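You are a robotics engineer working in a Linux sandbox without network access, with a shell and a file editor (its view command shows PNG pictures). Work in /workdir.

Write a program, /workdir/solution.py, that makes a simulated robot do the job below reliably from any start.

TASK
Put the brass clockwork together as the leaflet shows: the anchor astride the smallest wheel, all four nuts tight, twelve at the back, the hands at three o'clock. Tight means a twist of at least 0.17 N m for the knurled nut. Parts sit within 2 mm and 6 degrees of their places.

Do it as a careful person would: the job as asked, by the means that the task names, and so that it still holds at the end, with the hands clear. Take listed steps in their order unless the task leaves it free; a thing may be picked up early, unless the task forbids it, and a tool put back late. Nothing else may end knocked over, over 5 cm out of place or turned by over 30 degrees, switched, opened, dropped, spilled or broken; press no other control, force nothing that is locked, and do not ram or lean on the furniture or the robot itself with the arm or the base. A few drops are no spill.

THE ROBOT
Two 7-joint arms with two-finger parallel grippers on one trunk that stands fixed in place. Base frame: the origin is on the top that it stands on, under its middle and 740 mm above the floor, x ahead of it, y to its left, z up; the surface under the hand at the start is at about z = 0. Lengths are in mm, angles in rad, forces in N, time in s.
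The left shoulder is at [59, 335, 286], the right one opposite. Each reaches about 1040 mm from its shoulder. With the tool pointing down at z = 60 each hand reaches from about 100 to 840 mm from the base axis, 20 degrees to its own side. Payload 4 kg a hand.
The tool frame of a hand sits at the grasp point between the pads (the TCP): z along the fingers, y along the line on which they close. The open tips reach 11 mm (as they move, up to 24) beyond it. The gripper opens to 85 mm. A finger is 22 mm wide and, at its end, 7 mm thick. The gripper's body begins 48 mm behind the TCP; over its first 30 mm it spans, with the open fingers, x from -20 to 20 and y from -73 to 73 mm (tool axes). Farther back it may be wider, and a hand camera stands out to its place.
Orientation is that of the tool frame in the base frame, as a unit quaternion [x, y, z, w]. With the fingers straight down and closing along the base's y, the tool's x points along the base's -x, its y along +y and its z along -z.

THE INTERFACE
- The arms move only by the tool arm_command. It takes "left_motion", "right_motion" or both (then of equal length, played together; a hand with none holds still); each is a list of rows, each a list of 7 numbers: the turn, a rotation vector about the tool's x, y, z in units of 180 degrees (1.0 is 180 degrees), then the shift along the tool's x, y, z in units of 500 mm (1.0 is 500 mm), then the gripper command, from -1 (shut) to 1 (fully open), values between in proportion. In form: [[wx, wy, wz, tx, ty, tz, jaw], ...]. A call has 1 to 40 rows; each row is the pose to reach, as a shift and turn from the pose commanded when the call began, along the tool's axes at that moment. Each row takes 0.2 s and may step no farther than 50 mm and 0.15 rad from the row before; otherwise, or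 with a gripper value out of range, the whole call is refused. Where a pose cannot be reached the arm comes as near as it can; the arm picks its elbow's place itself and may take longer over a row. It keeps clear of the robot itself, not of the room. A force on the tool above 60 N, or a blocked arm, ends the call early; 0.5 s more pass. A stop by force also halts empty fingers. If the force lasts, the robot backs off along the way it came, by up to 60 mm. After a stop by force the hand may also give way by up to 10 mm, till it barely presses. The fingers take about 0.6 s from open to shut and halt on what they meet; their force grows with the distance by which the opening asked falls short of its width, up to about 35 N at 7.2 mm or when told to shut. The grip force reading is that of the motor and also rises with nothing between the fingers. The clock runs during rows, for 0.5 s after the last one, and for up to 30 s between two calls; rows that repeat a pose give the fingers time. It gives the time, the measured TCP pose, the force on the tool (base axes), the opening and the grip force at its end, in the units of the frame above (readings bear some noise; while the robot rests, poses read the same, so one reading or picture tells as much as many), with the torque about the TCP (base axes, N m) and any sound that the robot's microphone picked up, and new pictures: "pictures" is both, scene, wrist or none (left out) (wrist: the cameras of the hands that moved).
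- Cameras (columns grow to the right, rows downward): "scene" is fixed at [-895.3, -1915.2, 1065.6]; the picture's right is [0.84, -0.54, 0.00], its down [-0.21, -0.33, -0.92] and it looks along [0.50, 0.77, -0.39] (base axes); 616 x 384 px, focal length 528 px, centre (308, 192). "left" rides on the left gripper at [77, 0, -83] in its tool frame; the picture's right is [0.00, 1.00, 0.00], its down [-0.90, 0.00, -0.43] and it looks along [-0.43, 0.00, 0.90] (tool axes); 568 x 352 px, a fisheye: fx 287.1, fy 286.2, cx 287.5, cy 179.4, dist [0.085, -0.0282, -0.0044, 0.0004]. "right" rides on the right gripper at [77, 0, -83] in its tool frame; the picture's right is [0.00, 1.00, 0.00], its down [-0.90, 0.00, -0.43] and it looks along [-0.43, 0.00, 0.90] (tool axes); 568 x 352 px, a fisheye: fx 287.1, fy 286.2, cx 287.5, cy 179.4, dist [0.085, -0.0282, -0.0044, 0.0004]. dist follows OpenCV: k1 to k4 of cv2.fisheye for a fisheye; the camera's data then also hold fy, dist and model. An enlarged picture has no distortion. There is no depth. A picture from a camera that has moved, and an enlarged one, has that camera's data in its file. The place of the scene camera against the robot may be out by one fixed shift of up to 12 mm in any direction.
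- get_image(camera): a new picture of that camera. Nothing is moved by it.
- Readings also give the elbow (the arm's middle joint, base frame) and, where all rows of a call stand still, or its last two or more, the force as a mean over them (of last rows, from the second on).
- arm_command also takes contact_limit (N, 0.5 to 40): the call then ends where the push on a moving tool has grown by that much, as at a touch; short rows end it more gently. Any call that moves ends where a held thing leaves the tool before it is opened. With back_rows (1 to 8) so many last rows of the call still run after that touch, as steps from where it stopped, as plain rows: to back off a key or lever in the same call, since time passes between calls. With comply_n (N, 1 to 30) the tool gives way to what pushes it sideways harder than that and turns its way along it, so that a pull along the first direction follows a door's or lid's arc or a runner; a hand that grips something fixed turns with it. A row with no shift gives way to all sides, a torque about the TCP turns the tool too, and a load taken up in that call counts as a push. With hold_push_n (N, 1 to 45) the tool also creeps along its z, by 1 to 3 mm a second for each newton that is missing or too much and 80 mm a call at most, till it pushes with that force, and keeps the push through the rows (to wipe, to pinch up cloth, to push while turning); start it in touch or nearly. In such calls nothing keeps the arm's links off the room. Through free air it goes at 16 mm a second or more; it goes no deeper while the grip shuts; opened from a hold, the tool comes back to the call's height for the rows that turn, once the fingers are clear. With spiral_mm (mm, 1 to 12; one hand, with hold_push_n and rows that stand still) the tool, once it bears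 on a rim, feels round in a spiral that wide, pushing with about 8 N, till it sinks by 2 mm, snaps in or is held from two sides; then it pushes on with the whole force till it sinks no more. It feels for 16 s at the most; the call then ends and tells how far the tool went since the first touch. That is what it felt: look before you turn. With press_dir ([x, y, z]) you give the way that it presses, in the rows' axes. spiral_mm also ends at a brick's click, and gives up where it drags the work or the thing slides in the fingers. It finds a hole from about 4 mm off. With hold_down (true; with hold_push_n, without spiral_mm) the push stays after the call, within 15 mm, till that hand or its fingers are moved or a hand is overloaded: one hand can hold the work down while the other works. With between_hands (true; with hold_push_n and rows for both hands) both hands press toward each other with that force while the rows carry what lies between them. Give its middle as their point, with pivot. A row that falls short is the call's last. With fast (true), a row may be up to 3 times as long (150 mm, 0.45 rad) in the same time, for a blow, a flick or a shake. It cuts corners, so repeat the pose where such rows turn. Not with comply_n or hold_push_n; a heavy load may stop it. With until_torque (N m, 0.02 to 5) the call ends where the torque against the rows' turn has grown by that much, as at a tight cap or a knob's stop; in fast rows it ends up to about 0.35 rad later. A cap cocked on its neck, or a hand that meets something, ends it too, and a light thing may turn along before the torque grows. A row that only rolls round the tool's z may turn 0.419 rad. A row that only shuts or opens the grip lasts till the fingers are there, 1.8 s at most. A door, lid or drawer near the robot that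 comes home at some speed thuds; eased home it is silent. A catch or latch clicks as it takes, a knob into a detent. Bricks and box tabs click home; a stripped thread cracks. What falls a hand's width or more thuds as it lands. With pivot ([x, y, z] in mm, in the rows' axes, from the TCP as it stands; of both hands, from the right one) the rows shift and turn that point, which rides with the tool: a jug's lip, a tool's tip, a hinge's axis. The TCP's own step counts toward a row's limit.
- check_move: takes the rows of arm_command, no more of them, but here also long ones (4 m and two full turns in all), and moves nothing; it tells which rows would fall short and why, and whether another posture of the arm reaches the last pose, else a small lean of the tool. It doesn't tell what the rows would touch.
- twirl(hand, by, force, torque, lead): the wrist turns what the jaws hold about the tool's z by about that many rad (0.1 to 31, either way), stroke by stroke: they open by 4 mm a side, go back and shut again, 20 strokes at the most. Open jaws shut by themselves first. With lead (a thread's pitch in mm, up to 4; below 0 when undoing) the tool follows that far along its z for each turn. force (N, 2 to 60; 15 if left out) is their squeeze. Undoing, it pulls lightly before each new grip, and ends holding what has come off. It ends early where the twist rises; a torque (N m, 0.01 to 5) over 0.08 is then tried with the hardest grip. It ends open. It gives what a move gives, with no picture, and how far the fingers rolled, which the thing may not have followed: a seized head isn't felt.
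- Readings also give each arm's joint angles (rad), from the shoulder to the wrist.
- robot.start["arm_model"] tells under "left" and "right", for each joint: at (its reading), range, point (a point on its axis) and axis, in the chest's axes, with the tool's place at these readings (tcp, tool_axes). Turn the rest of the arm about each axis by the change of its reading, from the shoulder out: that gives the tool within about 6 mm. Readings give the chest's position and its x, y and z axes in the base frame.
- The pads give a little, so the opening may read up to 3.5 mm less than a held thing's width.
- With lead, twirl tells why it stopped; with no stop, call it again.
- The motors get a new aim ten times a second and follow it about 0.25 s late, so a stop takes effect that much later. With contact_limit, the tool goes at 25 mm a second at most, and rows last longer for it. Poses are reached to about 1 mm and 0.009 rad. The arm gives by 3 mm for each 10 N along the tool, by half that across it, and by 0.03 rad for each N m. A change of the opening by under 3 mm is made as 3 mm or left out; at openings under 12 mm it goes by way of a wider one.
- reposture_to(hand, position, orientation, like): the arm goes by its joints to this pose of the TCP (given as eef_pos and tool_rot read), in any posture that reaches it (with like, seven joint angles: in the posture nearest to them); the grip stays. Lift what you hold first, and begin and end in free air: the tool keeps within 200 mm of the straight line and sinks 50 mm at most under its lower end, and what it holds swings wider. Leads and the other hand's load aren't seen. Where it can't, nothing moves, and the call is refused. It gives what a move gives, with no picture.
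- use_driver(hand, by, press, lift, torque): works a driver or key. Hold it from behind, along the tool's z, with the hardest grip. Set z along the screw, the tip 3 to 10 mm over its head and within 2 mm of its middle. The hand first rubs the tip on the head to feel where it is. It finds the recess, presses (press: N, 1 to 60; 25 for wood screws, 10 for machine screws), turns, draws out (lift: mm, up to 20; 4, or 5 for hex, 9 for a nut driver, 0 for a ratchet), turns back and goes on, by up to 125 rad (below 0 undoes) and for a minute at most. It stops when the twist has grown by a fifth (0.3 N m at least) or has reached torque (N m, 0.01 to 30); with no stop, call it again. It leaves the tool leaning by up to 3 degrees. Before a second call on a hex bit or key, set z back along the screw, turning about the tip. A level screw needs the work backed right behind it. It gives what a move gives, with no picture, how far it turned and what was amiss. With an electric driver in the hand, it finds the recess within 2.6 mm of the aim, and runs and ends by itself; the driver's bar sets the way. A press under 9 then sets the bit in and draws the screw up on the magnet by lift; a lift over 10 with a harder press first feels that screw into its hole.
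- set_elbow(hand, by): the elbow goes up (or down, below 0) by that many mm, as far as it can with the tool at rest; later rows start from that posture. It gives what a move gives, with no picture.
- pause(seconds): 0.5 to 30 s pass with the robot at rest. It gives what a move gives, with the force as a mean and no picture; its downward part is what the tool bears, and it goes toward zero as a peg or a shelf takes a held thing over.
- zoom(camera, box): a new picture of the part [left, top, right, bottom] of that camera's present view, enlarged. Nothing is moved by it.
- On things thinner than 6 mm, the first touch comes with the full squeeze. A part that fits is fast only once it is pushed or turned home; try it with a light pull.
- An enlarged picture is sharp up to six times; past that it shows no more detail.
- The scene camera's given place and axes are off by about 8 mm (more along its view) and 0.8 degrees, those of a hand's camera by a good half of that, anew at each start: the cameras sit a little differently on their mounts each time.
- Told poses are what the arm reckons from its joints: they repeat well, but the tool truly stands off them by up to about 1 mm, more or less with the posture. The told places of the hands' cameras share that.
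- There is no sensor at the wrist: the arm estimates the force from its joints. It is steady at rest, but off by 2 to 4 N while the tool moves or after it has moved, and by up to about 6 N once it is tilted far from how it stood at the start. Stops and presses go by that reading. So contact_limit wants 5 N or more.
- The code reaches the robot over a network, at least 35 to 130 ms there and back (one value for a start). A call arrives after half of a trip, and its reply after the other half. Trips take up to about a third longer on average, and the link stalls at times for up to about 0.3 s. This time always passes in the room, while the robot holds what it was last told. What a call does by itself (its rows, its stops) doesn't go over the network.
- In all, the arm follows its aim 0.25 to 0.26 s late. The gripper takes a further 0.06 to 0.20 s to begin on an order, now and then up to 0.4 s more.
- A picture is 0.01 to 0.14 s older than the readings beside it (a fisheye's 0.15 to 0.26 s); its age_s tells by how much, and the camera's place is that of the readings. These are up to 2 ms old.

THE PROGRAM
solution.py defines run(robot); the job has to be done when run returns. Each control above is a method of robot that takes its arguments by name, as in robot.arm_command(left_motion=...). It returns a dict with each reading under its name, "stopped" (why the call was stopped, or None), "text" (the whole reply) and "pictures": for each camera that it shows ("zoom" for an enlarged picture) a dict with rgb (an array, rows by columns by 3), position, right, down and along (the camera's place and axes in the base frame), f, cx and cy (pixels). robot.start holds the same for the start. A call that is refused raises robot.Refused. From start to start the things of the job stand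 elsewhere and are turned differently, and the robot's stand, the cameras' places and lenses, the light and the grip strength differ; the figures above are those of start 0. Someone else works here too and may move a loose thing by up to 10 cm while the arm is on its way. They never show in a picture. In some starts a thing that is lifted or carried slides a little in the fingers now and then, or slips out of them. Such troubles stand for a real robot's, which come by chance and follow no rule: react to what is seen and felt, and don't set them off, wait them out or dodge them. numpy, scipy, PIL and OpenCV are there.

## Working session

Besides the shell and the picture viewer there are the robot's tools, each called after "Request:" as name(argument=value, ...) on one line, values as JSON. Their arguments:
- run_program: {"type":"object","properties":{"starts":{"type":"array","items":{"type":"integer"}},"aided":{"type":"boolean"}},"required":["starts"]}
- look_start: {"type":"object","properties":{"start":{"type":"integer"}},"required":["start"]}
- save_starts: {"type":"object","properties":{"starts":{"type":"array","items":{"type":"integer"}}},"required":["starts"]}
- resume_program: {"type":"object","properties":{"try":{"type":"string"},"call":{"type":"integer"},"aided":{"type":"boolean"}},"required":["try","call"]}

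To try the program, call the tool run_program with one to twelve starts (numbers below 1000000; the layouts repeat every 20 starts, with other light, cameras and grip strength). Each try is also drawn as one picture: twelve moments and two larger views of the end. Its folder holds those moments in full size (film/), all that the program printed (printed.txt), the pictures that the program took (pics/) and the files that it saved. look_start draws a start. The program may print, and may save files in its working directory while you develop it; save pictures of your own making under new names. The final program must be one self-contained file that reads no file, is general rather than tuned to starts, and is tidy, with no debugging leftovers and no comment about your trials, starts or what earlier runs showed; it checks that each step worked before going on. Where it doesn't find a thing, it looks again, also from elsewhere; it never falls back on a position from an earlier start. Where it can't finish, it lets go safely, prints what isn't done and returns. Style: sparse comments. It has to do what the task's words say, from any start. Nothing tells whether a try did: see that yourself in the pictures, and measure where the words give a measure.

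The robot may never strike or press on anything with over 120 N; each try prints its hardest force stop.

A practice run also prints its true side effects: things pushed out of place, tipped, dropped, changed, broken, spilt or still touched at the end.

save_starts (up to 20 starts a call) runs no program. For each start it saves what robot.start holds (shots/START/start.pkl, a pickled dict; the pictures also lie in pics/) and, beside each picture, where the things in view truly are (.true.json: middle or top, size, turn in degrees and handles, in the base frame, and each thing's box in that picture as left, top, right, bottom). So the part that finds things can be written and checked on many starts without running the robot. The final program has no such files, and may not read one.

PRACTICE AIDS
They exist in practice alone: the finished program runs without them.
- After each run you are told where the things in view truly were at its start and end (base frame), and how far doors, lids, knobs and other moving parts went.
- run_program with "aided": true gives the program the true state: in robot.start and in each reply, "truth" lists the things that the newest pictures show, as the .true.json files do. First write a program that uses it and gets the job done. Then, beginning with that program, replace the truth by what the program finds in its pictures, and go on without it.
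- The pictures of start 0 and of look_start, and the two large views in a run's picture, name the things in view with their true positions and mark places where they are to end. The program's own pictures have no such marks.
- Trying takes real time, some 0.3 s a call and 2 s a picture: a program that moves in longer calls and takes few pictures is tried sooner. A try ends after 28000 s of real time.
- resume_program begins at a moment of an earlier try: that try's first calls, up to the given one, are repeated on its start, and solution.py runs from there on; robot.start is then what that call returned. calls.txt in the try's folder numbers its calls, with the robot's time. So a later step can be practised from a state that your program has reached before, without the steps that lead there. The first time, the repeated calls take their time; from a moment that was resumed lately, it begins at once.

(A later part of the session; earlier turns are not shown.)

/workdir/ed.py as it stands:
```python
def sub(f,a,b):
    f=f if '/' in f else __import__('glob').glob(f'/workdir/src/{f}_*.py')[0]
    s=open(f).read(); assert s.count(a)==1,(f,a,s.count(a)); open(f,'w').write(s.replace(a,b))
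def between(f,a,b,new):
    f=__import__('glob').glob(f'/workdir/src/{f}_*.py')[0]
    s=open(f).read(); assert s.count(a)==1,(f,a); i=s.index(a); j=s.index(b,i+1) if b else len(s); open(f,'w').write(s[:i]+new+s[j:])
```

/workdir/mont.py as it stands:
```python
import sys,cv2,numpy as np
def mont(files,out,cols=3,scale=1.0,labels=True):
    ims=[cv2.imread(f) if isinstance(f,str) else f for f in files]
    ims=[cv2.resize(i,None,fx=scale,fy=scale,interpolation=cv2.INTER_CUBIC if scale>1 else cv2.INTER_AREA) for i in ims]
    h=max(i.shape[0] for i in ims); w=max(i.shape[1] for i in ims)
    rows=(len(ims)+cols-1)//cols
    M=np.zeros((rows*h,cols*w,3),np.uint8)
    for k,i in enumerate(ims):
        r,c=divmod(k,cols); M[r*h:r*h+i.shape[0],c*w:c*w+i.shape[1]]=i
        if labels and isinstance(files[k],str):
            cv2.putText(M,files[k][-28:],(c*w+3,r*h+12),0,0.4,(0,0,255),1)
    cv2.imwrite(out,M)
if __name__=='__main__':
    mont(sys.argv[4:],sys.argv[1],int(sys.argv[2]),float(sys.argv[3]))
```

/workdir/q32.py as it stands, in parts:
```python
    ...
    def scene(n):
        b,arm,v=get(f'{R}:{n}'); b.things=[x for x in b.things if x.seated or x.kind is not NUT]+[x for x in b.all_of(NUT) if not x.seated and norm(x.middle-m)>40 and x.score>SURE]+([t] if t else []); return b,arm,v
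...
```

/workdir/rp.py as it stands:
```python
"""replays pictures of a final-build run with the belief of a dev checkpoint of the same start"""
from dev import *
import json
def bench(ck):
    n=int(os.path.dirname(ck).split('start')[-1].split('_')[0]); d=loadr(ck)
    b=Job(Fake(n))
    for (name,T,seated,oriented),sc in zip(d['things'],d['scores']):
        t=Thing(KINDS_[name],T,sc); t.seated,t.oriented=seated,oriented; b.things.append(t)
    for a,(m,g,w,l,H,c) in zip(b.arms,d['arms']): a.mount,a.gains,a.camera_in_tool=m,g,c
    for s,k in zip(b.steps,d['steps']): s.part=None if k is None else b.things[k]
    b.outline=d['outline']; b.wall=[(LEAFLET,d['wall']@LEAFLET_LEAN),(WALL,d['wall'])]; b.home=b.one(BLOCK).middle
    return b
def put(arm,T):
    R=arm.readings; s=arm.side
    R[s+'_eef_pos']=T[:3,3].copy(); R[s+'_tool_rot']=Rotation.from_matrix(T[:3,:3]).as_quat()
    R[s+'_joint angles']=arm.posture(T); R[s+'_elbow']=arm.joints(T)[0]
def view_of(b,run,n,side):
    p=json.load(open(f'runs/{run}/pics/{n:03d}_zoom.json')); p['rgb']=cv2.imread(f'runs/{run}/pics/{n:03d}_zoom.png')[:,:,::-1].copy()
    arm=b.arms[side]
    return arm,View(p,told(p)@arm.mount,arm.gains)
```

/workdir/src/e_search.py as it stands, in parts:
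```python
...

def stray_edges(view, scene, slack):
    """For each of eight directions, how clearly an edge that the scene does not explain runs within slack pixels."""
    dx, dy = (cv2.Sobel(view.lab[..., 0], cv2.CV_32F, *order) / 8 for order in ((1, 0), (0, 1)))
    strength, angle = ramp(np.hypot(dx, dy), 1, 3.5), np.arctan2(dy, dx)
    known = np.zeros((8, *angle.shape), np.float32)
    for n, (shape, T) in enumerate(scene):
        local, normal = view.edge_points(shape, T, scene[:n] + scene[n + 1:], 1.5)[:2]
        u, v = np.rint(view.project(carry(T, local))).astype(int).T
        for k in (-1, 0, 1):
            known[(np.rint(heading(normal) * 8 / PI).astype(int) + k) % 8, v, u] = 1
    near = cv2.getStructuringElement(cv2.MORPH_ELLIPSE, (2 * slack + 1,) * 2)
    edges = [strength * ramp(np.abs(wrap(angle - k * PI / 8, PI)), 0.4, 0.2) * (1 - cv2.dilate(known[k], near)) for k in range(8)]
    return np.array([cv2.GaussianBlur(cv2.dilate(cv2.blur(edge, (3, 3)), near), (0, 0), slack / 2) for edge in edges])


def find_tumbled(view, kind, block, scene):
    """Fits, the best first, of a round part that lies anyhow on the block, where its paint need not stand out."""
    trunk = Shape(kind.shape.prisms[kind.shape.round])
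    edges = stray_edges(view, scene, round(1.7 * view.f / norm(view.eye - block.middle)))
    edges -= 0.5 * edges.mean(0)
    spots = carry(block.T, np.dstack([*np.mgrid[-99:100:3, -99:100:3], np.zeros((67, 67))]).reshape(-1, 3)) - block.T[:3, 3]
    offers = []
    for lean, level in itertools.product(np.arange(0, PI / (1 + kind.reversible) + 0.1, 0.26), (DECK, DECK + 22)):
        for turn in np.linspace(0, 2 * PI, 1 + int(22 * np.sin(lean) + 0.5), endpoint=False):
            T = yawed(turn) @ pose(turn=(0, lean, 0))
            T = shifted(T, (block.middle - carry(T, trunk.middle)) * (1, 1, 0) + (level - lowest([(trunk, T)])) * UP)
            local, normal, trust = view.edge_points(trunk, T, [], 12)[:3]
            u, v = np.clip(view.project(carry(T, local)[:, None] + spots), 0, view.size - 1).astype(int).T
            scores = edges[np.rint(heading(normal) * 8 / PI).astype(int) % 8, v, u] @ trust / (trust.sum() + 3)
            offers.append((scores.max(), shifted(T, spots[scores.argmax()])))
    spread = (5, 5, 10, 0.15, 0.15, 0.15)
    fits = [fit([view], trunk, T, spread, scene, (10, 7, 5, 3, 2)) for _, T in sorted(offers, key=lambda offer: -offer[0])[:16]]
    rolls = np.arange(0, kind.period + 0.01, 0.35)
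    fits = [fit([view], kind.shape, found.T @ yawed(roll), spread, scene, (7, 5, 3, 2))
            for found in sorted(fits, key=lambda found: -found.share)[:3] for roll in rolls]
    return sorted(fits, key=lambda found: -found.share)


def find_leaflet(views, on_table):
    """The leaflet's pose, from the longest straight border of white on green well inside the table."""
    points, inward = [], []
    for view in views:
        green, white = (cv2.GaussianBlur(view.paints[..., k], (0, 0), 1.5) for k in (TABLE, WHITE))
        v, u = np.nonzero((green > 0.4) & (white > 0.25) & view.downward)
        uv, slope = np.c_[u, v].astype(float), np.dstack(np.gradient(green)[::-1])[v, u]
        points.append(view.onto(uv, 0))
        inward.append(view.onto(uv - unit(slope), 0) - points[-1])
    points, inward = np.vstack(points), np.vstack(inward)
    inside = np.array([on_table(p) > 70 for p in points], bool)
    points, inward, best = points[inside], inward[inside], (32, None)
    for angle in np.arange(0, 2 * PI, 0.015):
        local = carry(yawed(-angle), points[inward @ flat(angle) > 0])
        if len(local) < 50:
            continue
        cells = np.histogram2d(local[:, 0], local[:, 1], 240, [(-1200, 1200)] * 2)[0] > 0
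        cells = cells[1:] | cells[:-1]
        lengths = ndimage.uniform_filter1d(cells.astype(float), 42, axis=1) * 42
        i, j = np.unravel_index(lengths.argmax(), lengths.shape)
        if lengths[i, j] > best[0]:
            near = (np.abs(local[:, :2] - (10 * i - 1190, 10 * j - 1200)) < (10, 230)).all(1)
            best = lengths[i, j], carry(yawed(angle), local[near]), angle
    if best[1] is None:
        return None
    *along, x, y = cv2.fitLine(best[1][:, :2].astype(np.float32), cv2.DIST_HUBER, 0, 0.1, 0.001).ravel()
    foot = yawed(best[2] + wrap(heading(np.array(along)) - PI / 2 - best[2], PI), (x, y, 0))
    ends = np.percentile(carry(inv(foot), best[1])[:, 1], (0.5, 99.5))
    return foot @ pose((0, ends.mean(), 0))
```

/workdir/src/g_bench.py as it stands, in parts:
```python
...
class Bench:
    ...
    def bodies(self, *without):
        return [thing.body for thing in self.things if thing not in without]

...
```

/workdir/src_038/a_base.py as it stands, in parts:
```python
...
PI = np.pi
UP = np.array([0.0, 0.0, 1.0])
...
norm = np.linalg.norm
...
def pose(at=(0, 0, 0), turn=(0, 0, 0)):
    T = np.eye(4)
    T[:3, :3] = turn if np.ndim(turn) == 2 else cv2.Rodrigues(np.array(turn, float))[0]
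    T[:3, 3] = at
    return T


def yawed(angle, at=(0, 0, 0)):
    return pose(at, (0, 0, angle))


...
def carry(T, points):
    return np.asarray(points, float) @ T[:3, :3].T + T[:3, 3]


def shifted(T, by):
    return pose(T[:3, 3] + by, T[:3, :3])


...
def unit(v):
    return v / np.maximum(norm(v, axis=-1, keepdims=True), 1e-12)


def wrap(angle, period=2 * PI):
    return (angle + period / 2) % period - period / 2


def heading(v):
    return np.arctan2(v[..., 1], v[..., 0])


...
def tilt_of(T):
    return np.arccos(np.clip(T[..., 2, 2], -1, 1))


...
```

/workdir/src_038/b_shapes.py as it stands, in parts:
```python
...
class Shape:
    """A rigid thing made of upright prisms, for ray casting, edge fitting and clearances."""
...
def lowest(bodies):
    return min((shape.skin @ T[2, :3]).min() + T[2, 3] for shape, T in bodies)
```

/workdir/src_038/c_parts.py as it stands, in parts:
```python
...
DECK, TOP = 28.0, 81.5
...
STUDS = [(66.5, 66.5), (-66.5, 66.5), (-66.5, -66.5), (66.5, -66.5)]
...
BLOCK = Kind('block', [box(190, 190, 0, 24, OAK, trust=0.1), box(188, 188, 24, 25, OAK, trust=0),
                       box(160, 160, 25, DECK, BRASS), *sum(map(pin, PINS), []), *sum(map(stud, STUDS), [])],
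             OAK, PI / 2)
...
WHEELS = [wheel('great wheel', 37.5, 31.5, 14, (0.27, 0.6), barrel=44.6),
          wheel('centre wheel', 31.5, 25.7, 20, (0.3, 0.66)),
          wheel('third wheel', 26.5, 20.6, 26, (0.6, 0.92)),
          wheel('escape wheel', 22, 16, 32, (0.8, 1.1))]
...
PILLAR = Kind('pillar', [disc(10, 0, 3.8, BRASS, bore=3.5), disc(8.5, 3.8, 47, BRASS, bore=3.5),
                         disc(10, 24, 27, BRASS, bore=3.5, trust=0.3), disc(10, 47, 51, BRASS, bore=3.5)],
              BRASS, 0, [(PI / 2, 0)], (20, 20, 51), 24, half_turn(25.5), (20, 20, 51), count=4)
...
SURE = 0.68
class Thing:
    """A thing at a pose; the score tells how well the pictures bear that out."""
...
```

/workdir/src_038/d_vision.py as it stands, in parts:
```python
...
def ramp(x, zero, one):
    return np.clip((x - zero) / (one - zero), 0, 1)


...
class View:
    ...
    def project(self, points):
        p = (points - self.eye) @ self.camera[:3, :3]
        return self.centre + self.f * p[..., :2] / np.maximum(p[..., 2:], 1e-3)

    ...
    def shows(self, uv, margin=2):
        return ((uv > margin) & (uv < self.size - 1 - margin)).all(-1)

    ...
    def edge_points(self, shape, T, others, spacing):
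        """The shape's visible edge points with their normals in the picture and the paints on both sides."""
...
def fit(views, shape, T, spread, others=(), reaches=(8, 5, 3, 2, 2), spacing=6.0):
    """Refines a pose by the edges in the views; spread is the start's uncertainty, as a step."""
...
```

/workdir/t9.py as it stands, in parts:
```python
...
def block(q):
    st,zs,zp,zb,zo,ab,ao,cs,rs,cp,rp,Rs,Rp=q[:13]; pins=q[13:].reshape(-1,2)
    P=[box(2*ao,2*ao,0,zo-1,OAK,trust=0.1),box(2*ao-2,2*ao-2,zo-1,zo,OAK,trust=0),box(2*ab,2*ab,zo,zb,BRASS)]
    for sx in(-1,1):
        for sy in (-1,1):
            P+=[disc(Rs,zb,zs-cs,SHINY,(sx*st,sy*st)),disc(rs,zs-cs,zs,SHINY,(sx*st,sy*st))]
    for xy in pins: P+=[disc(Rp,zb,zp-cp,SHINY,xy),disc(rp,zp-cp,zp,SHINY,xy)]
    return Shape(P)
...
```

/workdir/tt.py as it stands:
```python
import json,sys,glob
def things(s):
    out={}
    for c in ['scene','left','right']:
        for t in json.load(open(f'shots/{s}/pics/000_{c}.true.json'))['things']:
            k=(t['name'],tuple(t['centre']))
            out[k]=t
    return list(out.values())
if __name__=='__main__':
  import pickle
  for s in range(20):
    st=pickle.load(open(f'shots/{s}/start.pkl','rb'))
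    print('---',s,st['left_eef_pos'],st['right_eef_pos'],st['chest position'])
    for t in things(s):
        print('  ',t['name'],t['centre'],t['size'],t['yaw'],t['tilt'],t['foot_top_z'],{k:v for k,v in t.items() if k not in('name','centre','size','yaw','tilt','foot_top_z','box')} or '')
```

```bash
cd /workdir && cat src/h_plan.py
```

```text
# ---------------------------------------------------------------- choosing arms, grips and places

class Step:
    """A part and its seat on its host.

    turns: the yaws at which it may sit.
    guide: what it slides onto; entry: how far above the seat the fit begins.
    """

    def __init__(self, kind, host, seat, turns, guide, entry):
        self.kind, self.host, self.seat, self.turns = kind, host, np.array(seat, float), turns
        self.guide, self.entry = Shape(guide), entry
        self.clear = self.guide.high[2] - seat[2]
        self.part, self.screwed, self.done = None, 0.0, False


def leaflet_steps():
    post = [prism for prism in PLATE.shape.prisms if prism[8] > 3]
    astride = heading(np.subtract(PINS[3], PINS[4]))
    return [*(Step(kind, BLOCK, (*at, DECK), ROUND, pin(at), PIN_TOP - DECK) for kind, at in zip(WHEELS, PINS)),
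            Step(ANCHOR, BLOCK, (*PINS[4], DECK), [astride], pin(PINS[4]), PIN_TOP - DECK),
            *(Step(PILLAR, BLOCK, (*at, DECK), ROUND, stud(at), STUD_TOP - DECK) for at in STUDS),
            Step(PLATE, BLOCK, (0, 0, TOP - 2.5), SQUARE, sum(map(stud, STUDS), []), STUD_TOP - TOP + 2.5),
            *(Step(NUT, BLOCK, (*at, TOP), ROUND, stud(at), STUD_TOP - TOP) for at in STUDS),
            Step(DIAL, PLATE, (0, 0, 2.5), [0], post, 12.9),
            Step(HOUR, PLATE, (0, 0, 15.4), [-PI / 2], post, 10.9),
            Step(MINUTE, PLATE, (0, 0, 26.3), [0], post, 10.4)]


# The tool's pose in the part's frame as the fingers close (at) and once the part has settled in them (held).
Grip = collections.namedtuple('Grip', 'at held width cost family')
SLACK = 12
LIFTING_REACH = 560  # farther out, an arm can do little more with the block than slide it


def pad_pose(hold, lean, beyond, higher):
    """The tool leaning about its closing line, a pad's corner beyond the part's axis; and the length of contact."""
    width, low, high = hold
    R, side = pose(turn=(0, lean, 0))[:3, :3] @ FLIP, -1 if lean < 0 else 1
    corner = np.array([side * (22 * max(0, np.cos(lean)) - beyond), 0, low + higher - min(1.2, 4 * abs(lean))])
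    T = pose(corner - R @ (11 * side, 0, fingertip(width)), R)
    axis = carry(inv(T), np.outer(np.arange(low, high, 0.25), UP))
    return T, 0.25 * ((np.abs(axis[:, 0]) < 11) & (axis[:, 2] < fingertip(width))).sum()


def rests(kind, held, width):
    """Costs and poses, the best first, in which a held part can be put down; a squat one that is tipped falls onto its foot."""
    found = []
    tips = {ANCHOR: (PI / 2,), PILLAR: (PI / 2,), NUT: (0.9, 1.1, PI / 2)}.get(kind, (0.9, 1.1, 1.3))
    for tilt in (0, *np.outer(tips, (1, -1)).ravel()):
        T = pose(turn=tilt * held[:3, 1])
        T = shifted(T, -carry(T, kind.shape.middle) * (1, 1, 0) - lowest([(kind.shape, T)]) * UP)
        drop = max(0, 1.2 - lowest([(gripper(width), T @ held)]))
        if drop < 3.5:
            found.append((5 * min(abs(tilt), 1.3) + 1.5 * (1 + (T @ held)[2, 2]) + drop, shifted(T, drop * UP)))
    return sorted(found, key=lambda rest: rest[0])


@functools.lru_cache(None)
def grips(kind, last):
    """Ways to take a part; the last grip, which seats it, stands nearly upright on it."""
    sides = [(np.eye(4), kind.hold)] + ([(kind.flip, kind.under)] if kind.under and not last else [])
    ways = [(0, 11, 0)] + [(lean, 14, 0) for lean in (0.15, -0.15, 0.3, -0.3)]
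    if not last:
        ways += itertools.product(np.outer(np.arange(0.45, 2, 0.15), (1, -1)).ravel(), (4.5, 7.5, 11, 15), (0, 7, 12))
    skews = (0, 0.17, -0.17, 0.35, -0.35, 0.52) if kind.faces == 6 and not last else (0,)
    found = []
    for family, ((frame, hold), way) in enumerate(itertools.product(sides, ways)):
        T, contact = pad_pose(hold, *way)
        label = np.eye(4) if kind.reversible else frame
        onward = [(0, None)] if last else rests(kind, label @ T, hold[0])
        if contact < 5.5 or not onward:
            continue
        for roll in np.arange(kind.faces) * 2 * PI / kind.faces:
            if roll == 0 or kind.period > PI / 3:
                opened, shut = (clearance([(gripper(hold[0] + more), frame @ yawed(roll) @ T)], [(kind.shape, np.eye(4))], 2)
                                for more in (SLACK, 1.4))
            if min(opened, shut) > 0.2:
                cost = (5 if last else 1) * abs(way[0]) + 1.5 * ramp(contact, 13, 5) + ramp(opened, 2, 0.2) + onward[0][0]
                found += [Grip(frame @ yawed(roll + skew) @ T, label @ yawed(roll) @ T, hold[0], cost + 2 * abs(skew), family)
                          for skew in skews]
    return found


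@functools.lru_cache(None)
def meeting_poses(sign):
    """Poses between the arms for a hand that leans towards the other one."""
    return np.array([pose(at, pointing_down(yaw, -sign * lean * flat(side)))
                     for at in itertools.product((270, 400, 530), (-130, 0, 130), (130, 190))
                     for yaw, lean, side in itertools.product(ROUND, (0.4, 0.8, 1.2), (-0.6, 0, 0.6))])


class Planner(Bench):
    def seats(self, step):
        return self.one(step.host).T @ np.array([yawed(turn, step.seat) for turn in step.turns])

    def cheapest(self, offers, price, tries=1500):
        """The cheapest of (bound, ...) offers by a price that is never below the bound, and that price."""
        offers = [(offer[0], offer[0] + self.shake * self.random.random(), offer[1:])
                  for offer in offers if np.isfinite(offer[0])]
        best, choice = np.inf, None
        for bound, shaken, offer in sorted(offers, key=lambda offer: offer[1])[:tries]:
            if shaken >= 0.8 * best:
                break
            cost = price(*offer) + shaken - bound
            if cost < best:
                best, choice = cost, offer
        return best, choice

    def effort(self, arm, T, width, without, floor=0.8, margin=1.5):
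        """How awkward it is to come to T with the fingers round this width, and to leave; infinite if it cannot be."""
        if lowest([(gripper(width), T)]) < floor:
            return np.inf
        line = [T @ pose((0, 0, -back)) for back in (0, 18, 45)] + [shifted(T, 25 * UP), shifted(T, 65 * UP)]
        cost = arm.strain(line).max() + 2 * sum(norm(gap(T, P) * GRAIN) < 100 for P in arm.mishaps)
        if not np.isfinite(cost):
            return np.inf
        hands = [(gripper(width + SLACK), P) for P in line[:3 if T[2, 2] < -0.99 else 5]]
        near = clearance(hands, self.bodies(*without), 10)
        if near < margin:
            return np.inf
        tall = min(clearance(hands, self.tall(arm), 35), clearance(arm.limbs(T), self.fixed(arm), 25) + 10)
        return np.inf if tall < 16 else cost + 2 * ramp(near, 10, 1.5) + 2 * ramp(tall, 35, 16)

    def taking(self, arm, thing, grip, margin=1.5):
        without = [thing, self.one(REST)] if thing.kind is PLATE else [thing]
        return self.effort(arm, thing.T @ grip.at, grip.width, without, min(lowest([thing.body]), 3) + margin - 1.2, margin)

    def best_goal(self, arm, thing, held, width, goals, costs=0.0):
        """The cost and the goal of the handiest way to put a held thing down; costs are those of the goals."""
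        costs = costs + np.zeros(len(goals))
        bounds = costs + arm.strain(goals @ held)
        cost, choice = self.cheapest(((bounds[k], k) for k in np.argsort(bounds)[:60]),
                                     lambda k: costs[k] + self.effort(arm, goals[k] @ held, width, [thing]))
        return cost, None if choice is None else goals[choice[0]]

    def finishes(self, thing, step):
        """Each arm and grip that can seat the part, after the cost of doing so."""
        seats, costs, found = self.seats(step), {}, []
        for arm, (n, grip) in itertools.product(self.arms, enumerate(grips(step.kind, True))):
            key = arm, grip.family if len(seats) > 1 else n
            if key not in costs:
                costs[key] = self.best_goal(arm, thing, grip.held, grip.width, seats)[0]
            if np.isfinite(costs[key]):
                found.append((costs[key] + grip.cost, arm, grip))
        return sorted(found, key=lambda finish: finish[0])

    def free_places(self, thing, step):
        """Upright poses on bare places of the table, and what it costs to bring the part there and on to its seat."""
        radius, seat = thing.kind.radius, self.seats(step)[0, :3, 3]
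        spots = np.array([(x, y, 0.0) for x in range(100, 800, 35) for y in range(-700, 701, 35)
                          if self.on_table((x, y)) > radius + 60])
        room = np.min([shape.distance(carry(inv(T), spots + z * UP)) for z in (5, 35)
                       for shape, T in self.bodies(thing) + self.fixed()], axis=0) - radius
        spots, room = spots[room > 20], room[room > 20]
        costs = (norm(spots - thing.middle, axis=1) + 0.5 * norm(spots - seat, axis=1)) / 400 + 2 * ramp(room, 90, 20)
        places = np.array([yawed(turn, spot) for spot in spots for turn in ROUND]).reshape(-1, 4, 4)
        onward = np.full(len(places), 8.0)
        families = {}
        for cost, arm, grip in self.finishes(thing, step):
            if families.setdefault(arm, grip.family) == grip.family or len(step.turns) == 1:
                onward = np.minimum(onward, cost + arm.strain(places @ grip.at))
        return places, np.repeat(costs, len(ROUND)) + onward

    def best_rest(self, arm, thing, held, width, places, costs):
        """The cost and the goal of the handiest way to put a held part on one of the places."""
        for extra, rest in rests(thing.kind, held, width)[:3]:
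            if tilt_of(rest) < 0.1 or arm.load or tilt_of(thing.T) > 0.15:
                cost, goal = self.best_goal(arm, thing, held, width, places @ rest, costs + extra)
                if goal is not None:
                    return cost, goal
        return np.inf, None

    def best_meeting(self, arm, thing, held, width, step):
        """The cost of handing a held part over in the air; the part's pose then and the other arm's grip."""
        other, offers = self.other(arm), []
        poses = meeting_poses(arm.sign) @ inv(held)
        giving = arm.strain(poses @ held) + poses[:, 2, 3] / 100
        poses, giving = poses[np.isfinite(giving)], giving[np.isfinite(giving)]
        for grip in grips(thing.kind, True):
            way = [(gripper(grip.width + SLACK), grip.at @ pose((0, 0, -back))) for back in (0, 25, 50)]
            if (grip.family == 0 and clearance([(gripper(width + SLACK), held)], way, 10) > 8
                    and clearance([(gripper(width), held)], [(gripper(grip.width), grip.at)], 5) > 3):
                onward = min(4, self.best_goal(other, thing, grip.held, grip.width, self.seats(step))[0])
                costs = giving + other.strain(poses @ grip.at) + onward
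                offers += [(costs[k], poses[k], grip, onward + poses[k, 2, 3] / 100) for k in np.argsort(costs)[:40]]

        def price(T, grip, cost):
            before = T @ grip.at @ pose((0, 0, -45))
            if clearance(arm.limbs(T @ held), other.limbs(before), 60) < 50 or self.room(other, before) < 15:
                return np.inf
            return cost + self.effort(arm, T @ held, width, [thing]) + self.effort(other, T @ grip.at, grip.width, [thing])

        cost, choice = self.cheapest(offers, price)
        return cost, choice and choice[:2]

    def best_relay(self, arm, thing, held, width, step, places):
        """The cost of getting a held part on towards its seat, and whether that is by the other hand."""
        cost, goal = self.best_rest(arm, thing, held, width, *places)
        if goal is not None and tilt_of(goal) < 0.1:
            return cost, False
        return min((cost + 8, False), (self.best_meeting(arm, thing, held, width, step)[0], True))

    def plan_direct(self, thing, step):
        offers = [(cost + arm.strain(thing.T @ grip.at), arm, grip, cost) for cost, arm, grip in self.finishes(thing, step)]
        return self.cheapest(offers, lambda arm, grip, cost: cost + self.taking(arm, thing, grip))

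    def plan_relay(self, thing, step):
        """An arm and a grip that put a part on a handier spot, and upright if that can be done in one go."""
        table, places, onward = grips(thing.kind, False), self.free_places(thing, step), {}
        least, floor = places[1].min(initial=np.inf), min(lowest([thing.body]), 3)

        def price(arm, grip):
            key = arm, grip.family
            cost = self.taking(arm, thing, grip) if np.isfinite(onward.get(key, 0)) else np.inf
            if np.isfinite(cost) and key not in onward:
                onward[key] = max(0, self.best_relay(arm, thing, grip.held, grip.width, step, places)[0] - least)
            return cost + grip.cost + onward.get(key, 0)

        poses = thing.T @ np.array([grip.at for grip in table])
        offers = [(strain + grip.cost, arm, grip) for arm in self.arms for strain, grip, T in zip(arm.strain(poses), table, poses)
                  if np.isfinite(strain) and lowest([(gripper(grip.width), T)]) > floor]
        cost, choice = self.cheapest(offers, price)
        return cost + least, choice

    def plan(self, thing, step):
        """The arm, its grip, and whether that grip is the last."""
        if not self.finishes(thing, step):
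            raise Setback(f'the seat of the {thing.kind.name} is out of reach')
        cost, direct = self.plan_direct(thing, step)
        relay_cost, relay = self.plan_relay(thing, step) if cost > 6 else (np.inf, None)
        print(f'plan {thing.kind.name}: direct {cost:.1f} relay {relay_cost:.1f}')  # dev
        if not (direct or relay):
            raise Setback(f'no grip on the {thing.kind.name}')
        return (*direct[:2], True) if cost <= relay_cost else (*relay, False)

    def plan_twirl(self, at, width):
        """An arm and the poses of the clockwise half turn, well within its wrist's range, through which it twirls at a point."""
        offers = []
        for arm, middle in itertools.product(self.arms, (0, 0.5, -0.5)):
            stroke = [pose(at, pointing_down(heading(at - arm.base) + middle + roll)) for roll in np.linspace(PI / 2, -PI / 2, 7)]
            room = clearance([(gripper(width), T) for T in stroke], self.tall(arm), 35)
            cost = 3 * arm.strain(stroke).max() + 20 * ramp(room, 30, -10) + norm(arm.tool[:3, 3] - at) / 600
            offers.append((cost + 4 * self.shake * self.random.random(), arm, stroke))
        cost, arm, stroke = min(offers, key=lambda offer: offer[0])
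        if not np.isfinite(cost):
            raise Setback('the nut is out of reach')
        return arm, stroke

    def spinning_room(self, T):
        """What is left between the tall things and a hand that spins over any stud of a block at T."""
        points = carry(T, [(*at, z) for at in STUDS for z in (190, 240)])
        return min(shape.distance(carry(inv(P), points)).min() for arm in self.arms for shape, P in self.tall(arm)) - SPIN

    def turning_ways(self, block, turn):
        """Costs, lifts and free ways for the block: out to where there is room, round, and back to near its place."""
        scene, shifts = self.bodies(block) + self.fixed(), [(0, 0), *itertools.product((15, 30, 43, 60, 75, 105), ROUND[::2])]
        for lift, share, (out, angle) in itertools.product((8, 22, 66), (1, 0.5), shifts):
            way = [nudged(block.T, np.r_[s * out * flat(angle), 0, 0, 0]) for s in (0, 0.3, 0.6)]
            way += [nudged(block.T, np.r_[out * flat(angle), 0, 0, s * share * turn]) for s in np.linspace(0, 1, 15)]
            room = clearance([(BLOCK.shape, shifted(T, (lift + z) * UP)) for T in way[1:] for z in (-4, 8)], scene, 12)
            if room < 3 or self.on_table(way[-1][:3, 3]) < 110 or (lift > 8 and out > 75):
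                continue
            for stay in {0, min(out, 43), out}:
                back = [shifted(way[-1], s * (stay - out) * flat(angle)) for s in (0.3, 0.6, 1)]
                left = clearance([(BLOCK.shape, T) for T in back], scene)
                if left > 4:
                    cost = lift / 6 + out / 50 + 6 * (1 - share) + 4 * ramp(room, 12, 3) + 2 * ramp(left, 30, 4)
                    cost += 20 * ramp(self.spinning_room(back[-1] @ yawed((1 - share) * turn)), 8, -22)
                    yield cost + 4 * ramp(norm((back[-1][:3, 3] - self.home)[:2]), 45, 50), lift, np.array(way + back)

    def plan_turn(self, block, turn):
        """An arm, its grip across two pins, the block's way round and its lift."""
        pairs, offers = [], []
        for k, roll in itertools.product((0, 2, 3, 4), (PI / 2, -PI / 2)):
            across = np.r_[PINS[k], 0]
            width = norm(across) + 5.2
            T = pose(across / 2 + (DECK + 9 + fingertip(width)) * UP, pointing_down(heading(across) + roll))
            if clearance([(gripper(width + SLACK), T)], [(BLOCK.shape, np.eye(4))], 5) > 3:
                pairs.append(Grip(T, T, width, (62 - width) / 8, k))
        for cost, lift, way in self.turning_ways(block, turn):
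            tops = carry(way[-1], [(*at, TOP) for at in STUDS + PINS])
            reach = np.min([arm.strain([pose(top, pointing_down(heading(top - arm.base))) for top in tops])
                            for arm in self.arms], axis=0)
            for arm, grip in itertools.product(self.arms, pairs):
                if lift == 8 or norm(way[:, :3, 3] - arm.base, axis=1).max() < LIFTING_REACH:
                    total = cost + 2 * min(reach.max(), 5) + grip.cost
                    offers.append((total + arm.strain(way @ grip.at).max(), arm, grip, way, lift, total))
        choice = self.cheapest(offers, lambda arm, grip, way, lift, total: total + max(
            self.effort(arm, T @ grip.at, grip.width, [block]) for T in way[::4]))[1]
        if choice is None:
            raise Setback('there is no room to turn the block')
        return choice[:4]
```

```bash
cd /workdir && sed -n 1,159p src/b_shapes.py && sed -n '/def gaze/,/^    def [a-z_]*(self, [a-z]*, [a-z]*, [a-z]*, [a-z]*):/p' src/f_arm.py | head -60
```

```text
# ---------------------------------------------------------------- shapes

TABLE, BRASS, OAK, PINE, WHITE, DARK, BLUE, RED, SHINY = range(9)


def disc(radius, z0, z1, paint, at=(0, 0), bore=0.0, trust=1.0, rim=None, solid=True):
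    """An upright cylinder; trust weighs its edges in a fit, rim its outer ones; a thing rests on the solid ones."""
    return [1, *at, 0, radius, radius, bore, z0, z1, paint, trust, trust if rim is None else rim, solid]


def box(length, width, z0, z1, paint, at=(0, 0), turn=0.0, bore=0.0, trust=1.0):
    return [0, *at, turn, length / 2, width / 2, bore / 2, z0, z1, paint, trust, trust, True]


def span(lo, hi, origin, ray):
    ray = np.where(np.abs(ray) < 1e-9, 1e-9, ray)
    a, b = (lo - origin) / ray, (hi - origin) / ray
    return np.minimum(a, b), np.maximum(a, b)


class Shape:
    """A rigid thing made of upright prisms, for ray casting, edge fitting and clearances."""

    def __init__(self, prisms):
        self.prisms = np.array(prisms, float)
        (self.round, self.x, self.y, self.turn, self.a, self.b, self.bore,
         self.z0, self.z1, self.paint, self.trust, self.rim, self.solid) = self.prisms.T
        self.round = self.round > 0
        self.paint = self.paint.astype(int)
        self.skin = self._skin()
        self.low, self.high = self.skin.min(0), self.skin.max(0)
        self.middle = (self.low + self.high) / 2
        self.radius = norm(self.skin - self.middle, axis=1).max()

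    def _outline(self, k, a, b, step):
        """Points and outward normals round a circle or rectangle about prism k."""
        if self.round[k]:
            angle = np.linspace(0, 2 * PI, max(10, int(2 * PI * a / step)), endpoint=False)
            out = np.c_[np.cos(angle), np.sin(angle)]
            xy = a * out
        else:
            xy, out = [], []
            for n, depth, half in (((1, 0), a, b), ((0, 1), b, a), ((-1, 0), a, b), ((0, -1), b, a)):
                count = max(2, int(2 * half / step))
                along = (np.arange(count) + 0.5) / count * 2 * half - half
                xy.append(depth * np.array(n) + np.outer(along, (-n[1], n[0])))
                out.append(np.tile(n, (count, 1)))
            xy, out = np.vstack(xy), np.vstack(out)
        R = yawed(self.turn[k])[:2, :2]
        return xy @ R.T + (self.x[k], self.y[k]), out @ R.T

    def _skin(self):
        points = []
        for k in np.flatnonzero(self.solid):
            least, height = min(self.a[k], self.b[k]), self.z1[k] - self.z0[k]
            step = np.clip(max(least, self.a[k] / 4) / 3, 3.5, 60)
            inset = np.arange(0, least - self.bore[k], 1.5 * step)
            rings = [self._outline(k, self.a[k] - d, self.b[k] - d, 1.5 * step if d else step)[0] for d in inset]
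            if not self.round[k]:
                rings[0] = np.vstack([rings[0], self._corners(k, self.a[k], self.b[k])])
            for z in np.linspace(self.z0[k], self.z1[k], 2 + min(8, int(height / step / 2))):
                xy = np.vstack(rings) if z == self.z1[k] else rings[0]
                points.append(np.c_[xy, np.full(len(xy), z)])
        return np.vstack(points)

    def _corners(self, k, a, b):
        return np.array([[a, b], [a, -b], [-a, b], [-a, -b]]) @ yawed(self.turn[k])[:2, :2].T + (self.x[k], self.y[k])

    def _local(self, x, y):
        c, s = np.cos(self.turn), np.sin(self.turn)
        return c * x + s * y, c * y - s * x

    def placed(self, T):
        """The prisms as they stand in another frame, in which this shape has the level pose T."""
        prisms = self.prisms.copy()
        prisms[:, 1:3] = prisms[:, 1:3] @ T[:2, :2].T + T[:2, 3]
        prisms[:, 3] += heading(T[:3, 0])
        prisms[:, 7:9] += T[2, 3]
        return prisms

    def distance(self, points):
        """Distance of each point from the shape, below zero inside; bores count as filled."""
        x, y = self._local(points[:, :1] - self.x, points[:, 1:2] - self.y)
        dx = np.where(self.round, np.hypot(x, y) - self.a, np.abs(x) - self.a)
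        dy = np.where(self.round, -1e3, np.abs(y) - self.b)
        dz = np.maximum(self.z0 - points[:, 2:], points[:, 2:] - self.z1)
        outside = np.sqrt(np.maximum(dx, 0) ** 2 + np.maximum(dy, 0) ** 2 + np.maximum(dz, 0) ** 2)
        return (outside + np.minimum(np.maximum(np.maximum(dx, dy), dz), 0)).min(1)

    def cast(self, eye, rays):
        """Range to the first prism along each unit ray, that prism, and whether a flat face is hit."""
        ox, oy = self._local(eye[0] - self.x, eye[1] - self.y)
        dx, dy = self._local(rays[:, :1], rays[:, 1:2])
        dd = np.maximum(dx * dx + dy * dy, 1e-12)
        mid = -(ox * dx + oy * dy) / dd
        miss = ox * ox + oy * oy - mid * mid * dd

        def through(a, b):
            half = np.sqrt(np.abs(a * a - miss) / dd) * np.sign(a * a - miss)
            (x0, x1), (y0, y1) = span(-a, a, ox, dx), span(-b, b, oy, dy)
            return (np.where(self.round, mid - half, np.maximum(x0, y0)),
                    np.where(self.round, mid + half, np.minimum(x1, y1)))

        lid, floor = span(self.z0, self.z1, eye[2], rays[:, 2:])
        enter, leave = through(self.a, self.b)
        enter, leave = np.maximum(enter, lid), np.minimum(leave, floor)
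        near, far = through(self.bore, self.bore)
        hit = np.where((self.bore > 0) & (near < enter) & (enter < far), far, enter)
        hit = np.where((hit < leave) & (hit > 0), hit, np.inf)
        k = hit.argmin(1)
        rows = np.arange(len(rays))
        return hit[rows, k], k, hit[rows, k] == lid[rows, k]

    def edges(self, eye, step):
        """Points on the edges and contours as seen from eye, their tangents and their weights."""
        rows = []
        for k in range(len(self.prisms)):
            z0, z1 = self.z0[k], self.z1[k]
            for a, b, trust in ((self.a[k], self.b[k], self.rim[k]), (self.bore[k], self.bore[k], self.trust[k])):
                if a <= 0 or trust <= 0:
                    continue
                xy, out = self._outline(k, a, b, step * (2.5 if max(a, b) > 45 else 1))
                one = np.ones((len(xy), 1))
                rows += [np.c_[xy, z * one, -out[:, 1], out[:, 0], 0 * one, trust * one] for z in (z0, z1)]
                if z1 - z0 < 2.5:
                    continue
                if self.round[k]:
                    to = eye[:2] - (self.x[k], self.y[k])
                    side = heading(to) + np.arccos(min(1, a / norm(to))) * np.array([1, -1])
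                    posts = a * np.c_[np.cos(side), np.sin(side)] + (self.x[k], self.y[k])
                else:
                    posts = self._corners(k, a, b)
                count = max(1, int((z1 - z0) / step / 1.5))
                for (x, y), i in itertools.product(posts, range(count)):
                    rows.append([[x, y, z0 + (i + 0.5) / count * (z1 - z0), 0, 0, 1, trust]])
        rows = np.vstack(rows)
        return rows[:, :3], rows[:, 3:6], rows[:, 6]


def clearance(bodies, scene, enough=30.0):
    """The least distance between two lists of (shape, pose), up to enough."""
    least = enough
    for (a, A), (b, B) in itertools.product(bodies, scene):
        if norm(carry(A, a.middle) - carry(B, b.middle)) > a.radius + b.radius + least:
            continue
        between = inv(B) @ A
        for points, shape in ((carry(between, a.skin), b), (carry(inv(between), b.skin), a)):
            points = points[((points > shape.low - least) & (points < shape.high + least)).all(1)]
            if len(points):
                least = min(least, shape.distance(points).min())
        if least < 0:
            break
    return least


def lowest(bodies):
    return min((shape.skin @ T[2, :3]).min() + T[2, 3] for shape, T in bodies)
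    def gaze(self, point, R, distance, slant=0.2, aside=0.0):
        """The tool pose from which the camera sees a point at this distance, slant rad off the tool's axis."""
        sight = unit(np.array([-np.tan(slant), np.tan(aside), 1]))
        return pose(point - R @ (CAMERA_AT + distance * sight), R)
```

```bash
cd /workdir && python - <<'E'
from ed import *
between('e','def stray_edges','def find_leaflet','''def stray_edges(view, scene, slack):
    """For each of eight directions, how clearly an edge that the scene does not explain runs within slack pixels."""
    dx, dy = (cv2.Sobel(view.lab[..., 0], cv2.CV_32F, *order) / 8 for order in ((1, 0), (0, 1)))
    strength, angle = ramp(np.hypot(dx, dy), 1, 3.5), np.arctan2(dy, dx)
    known = np.zeros((8, *angle.shape), np.float32)
    for n, (shape, T) in enumerate(scene):
        local, normal = view.edge_points(shape, T, scene[:n] + scene[n + 1:], 1.5)[:2]
        u, v = np.rint(view.project(carry(T, local))).astype(int).T
        for k in (-1, 0, 1):
            known[(np.rint(heading(normal) * 8 / PI).astype(int) + k) % 8, v, u] = 1
    near = cv2.getStructuringElement(cv2.MORPH_ELLIPSE, (2 * slack + 1,) * 2)
    edges = [strength * ramp(np.abs(wrap(angle - k * PI / 8, PI)), 0.4, 0.2) * (1 - cv2.dilate(known[k], near)) for k in range(8)]
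    edges = np.array([cv2.GaussianBlur(cv2.dilate(cv2.blur(edge, (3, 3)), near), (0, 0), slack / 2) for edge in edges])
    return edges - 0.5 * edges.mean(0)


def find_tumbled(views, kind, block, scene):
    """A round part that lies anyhow on the block, found by its edges, since its paint need not stand out there."""
    trunk, spread = Shape(kind.shape.prisms[kind.shape.round]), (5, 5, 10, 0.15, 0.15, 0.15)
    edges = {view: stray_edges(view, scene, round(1.7 * view.f / norm(view.eye - block.middle))) for view in views}
    spots = carry(block.T, np.dstack([*np.mgrid[-99:100:3, -99:100:3], np.zeros((67, 67))]).reshape(-1, 3)) * (1, 1, 0)

    def support(view, shape, T, others=(), shifts=np.zeros((1, 3))):
        local, normal, trust = view.edge_points(shape, T, others, 12)[:3]
        u, v = np.clip(view.project(carry(T, local)[:, None] + shifts), 0, view.size - 1).astype(int).T
        return edges[view][np.rint(heading(normal) * 8 / PI).astype(int) % 8, v, u] @ trust / (trust.sum() + 3)

    def worth(shape, found):
        return found.share * np.mean([support(view, shape, found.T, scene) for view in views])

    fits, shifts = [], spots - spots.mean(0)
    for view in views:
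        offers = []
        for lean, level in itertools.product(np.arange(0, PI / (1 + kind.reversible) + 0.1, 0.26), (DECK, DECK + 22)):
            for turn in np.linspace(0, 2 * PI, 1 + int(22 * np.sin(lean) + 0.5), endpoint=False):
                T = yawed(turn) @ pose(turn=(0, lean, 0))
                T = shifted(T, (block.middle - carry(T, trunk.middle)) * (1, 1, 0) + (level - lowest([(trunk, T)])) * UP)
                scores = support(view, trunk, T, (), shifts)
                offers.append((scores.max(), shifted(T, shifts[scores.argmax()])))
        for _, T in sorted(offers, key=lambda offer: -offer[0])[:16]:
            fits.append(fit(views, trunk, fit([view], trunk, T, spread, scene, (10, 7, 5, 3)).T, spread, scene, (10, 7, 5, 3, 2)))
    fits = [fit(views, kind.shape, found.T @ yawed(roll), spread, scene, (7, 5, 3, 2))
            for found in sorted(fits, key=lambda found: -worth(trunk, found))[:3] for roll in np.arange(0, kind.period + 0.01, 0.35)]
    best = max(fits, key=lambda found: worth(kind.shape, found))
    print('tumbled', [(round(float(f.share), 2), round(float(worth(kind.shape, f)), 2), carry(f.T, kind.shape.middle).round(), round(float(tilt_of(f.T)), 2)) for f in (best, fits[0], fits[-1])])  # dev
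    return Thing(kind, best.T, SURE) if worth(kind.shape, best) > 0.2 else None


''')
E
cat dev.py | head -40; cat > q48.py <<'E'
from rp import *
from multiprocessing import Pool
import sys
b=bench('runs/039_start197/ck_0.pkl'); b.things.remove(b.one(WHEELS[0])); blk=b.one(BLOCK); V=[]
pics=sorted(int(os.path.basename(f).split('_')[0]) for f in glob.glob('runs/038_start197/pics/*_zoom.png'))
for n in [n for n in pics if n>=77]:
    arm,v=view_of(b,'038_start197',n,0)
    if not v.shows(v.project(carry(blk.T,[(*s,DECK) for s in STUDS]))).all() or norm(v.eye-blk.middle)>400: continue
    sh=[fit([view_of(b,'038_start197',n,s)[1]],*blk.body,(.3,.3,.3,1e-4,1e-4,1e-3),[],(3,2)).share for s in (0,1)]
    arm,v=view_of(b,'038_start197',n,int(np.argmax(sh))); V.append((n,v))
    if len(V)>=14: break
def one(a):
    i,j,kind=a; t0=time.time(); f=find_tumbled([V[i][1],V[j][1]],[WHEELS[0],WHEELS[2],PILLAR][kind],blk,b.bodies()+([] if kind==0 else [(WHEELS[0].shape,TW)]))
    return V[i][0],V[j][0],kind,'%.0f s'%(time.time()-t0),round(float(norm(unit(V[i][1].eye-blk.middle)-unit(V[j][1].eye-blk.middle))),2),f and f.T
pairs=[(i,max(range(len(V)),key=lambda j:norm(unit(V[i][1].eye-blk.middle)-unit(V[j][1].eye-blk.middle))*(1+0.5*np.sin(7*i+3*j))),0) for i in range(len(V))]
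with Pool(4) as p: R=p.map(one,pairs)
for r in R: print(r[:5], None if r[5] is None else (carry(r[5],WHEELS[0].shape.middle).round(),round(float(tilt_of(r[5])),2)))
E
nproc; ./build.sh >/dev/null 2>&1; cat build.sh; time python q48.py
```

```text
import glob,pickle,os,sys,time
for _f in sorted(glob.glob('/workdir/src/*.py')):
    exec(compile(open(_f).read(),_f,'exec'),globals())
np.set_printoptions(precision=2,suppress=True,linewidth=200)
from mont import mont
import tt
def loadr(f): return pickle.load(open(f,'rb'))
told=told_camera
def pic(f): return list(loadr(f)['pictures'].values())[0]
KINDS_={k.name:k for k in [*PARTS,BLOCK,TRAY,REST]}
class Fake:
    Refused=KeyError
    def __init__(s,n): s.start=loadr(f'/workdir/shots/{n%20}/start.pkl')
def replay(f):
    """bench, arm, view as they were when a picture was taken"""
    d=loadr(f); n=int(os.path.dirname(f).split('start')[-1].split('_')[0])
    b=globals().get('Job',Bench)(Fake(n)); b.arms[0].readings.update(d['readings']); b.outline=d['outline']
    for name,T,seated in d['things']:
        t=Thing(KINDS_[name],T); t.seated=seated; b.things.append(t)
    for t,x in zip(b.things,d.get('scores',())): t.score=x
    if d.get('wall') is not None: b.wall=[(LEAFLET,d['wall']@LEAFLET_LEAN),(WALL,d['wall'])]
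    for a,(m,g,w,l,H) in zip(b.arms,d['arms']):
        a.mount,a.gains,a.width,a.load,a.load_in_tool=m,g,w,(None if l is None else b.things[l]),H
    arm=b.arms[d['side']=='right']; p=dict(d['picture']); p['rgb']=cv2.imdecode(p['rgb'],1)
    v=View(p,told(p)@arm.mount,arm.gains,arm.hand()[:1]); v.picture=p; v.who=d['who']
    return b,arm,v
def bgrv(view,g=0.85): return (view.rgb[:,:,::-1]**g*255).astype(np.uint8)
PAL=np.array([[0,90,0],[0,200,255],[0,70,150],[150,200,230],[255,255,255],[90,0,90],[255,80,0],[0,0,255],[0,0,0]])
def paintim(P): 
    P=P[...,:8]; return (PAL[P.argmax(2)]*P.max(2)[...,None]).astype(np.uint8)
def overlay(view,scene,scale=2,spacing=5,crop=None,others=()):
    im=cv2.resize(bgrv(view),None,fx=scale,fy=scale,interpolation=cv2.INTER_CUBIC)
    for n,(shape,T) in enumerate(scene):
        local,normal,trust,p0,p1=view.edge_points(shape,T,scene[:n]+scene[n+1:]+list(others),spacing)
        if not len(local): continue
        uv=view.project(carry(T,local)); off,st=view.find_edges(uv,normal,p0,p1,2)
        for q,o,s in zip(uv,off,st):
            good=(s>0.15 and abs(o)<1.2)
            cv2.circle(im,tuple(np.rint(((q+0.5)*scale-0.5)*16).astype(int)),12,(255,255,0) if good else (255,0,255),-1,cv2.LINE_AA,4)
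    if crop is not None:
2
#!/bin/bash
# build.sh [tail files...]
cd /workdir; cat src/*.py "$@" > solution.py; python -c "import ast;ast.parse(open('solution.py').read())"
(77, 424, 0, '134 s', 0.69) (array([531.,  61.,  61.]), 0.65)
(79, 353, 0, '135 s', 0.75) (array([532.,  61.,  63.]), 0.65)
(86, 353, 0, '132 s', 0.7) (array([532.,  61.,  62.]), 0.67)
(126, 209, 0, '129 s', 0.57) (array([532.,  61.,  64.]), 0.67)
(209, 353, 0, '122 s', 0.92) (array([532.,  61.,  63.]), 0.66)
(317, 353, 0, '128 s', 0.82) (array([532.,  61.,  63.]), 0.65)
(353, 79, 0, '129 s', 0.75) (array([532.,  61.,  63.]), 0.65)
(424, 126, 0, '132 s', 0.66) (array([531.,  62.,  59.]), 0.63)
(522, 424, 0, '120 s', 0.52) (array([530.,  61.,  62.]), 0.65)
(623, 424, 0, '110 s', 0.57) (array([531.,  61.,  61.]), 0.65)
(714, 77, 0, '134 s', 0.69) (array([531.,  61.,  62.]), 0.65)
(748, 353, 0, '143 s', 0.92) (array([532.,  61.,  63.]), 0.65)
(782, 209, 0, '72 s', 0.63) (array([532.,  61.,  64.]), 0.67)
(817, 353, 0, '74 s', 0.93) (array([532.,  61.,  63.]), 0.68)
real	7m32.874s
user	14m13.489s
sys	0m31.234s
```

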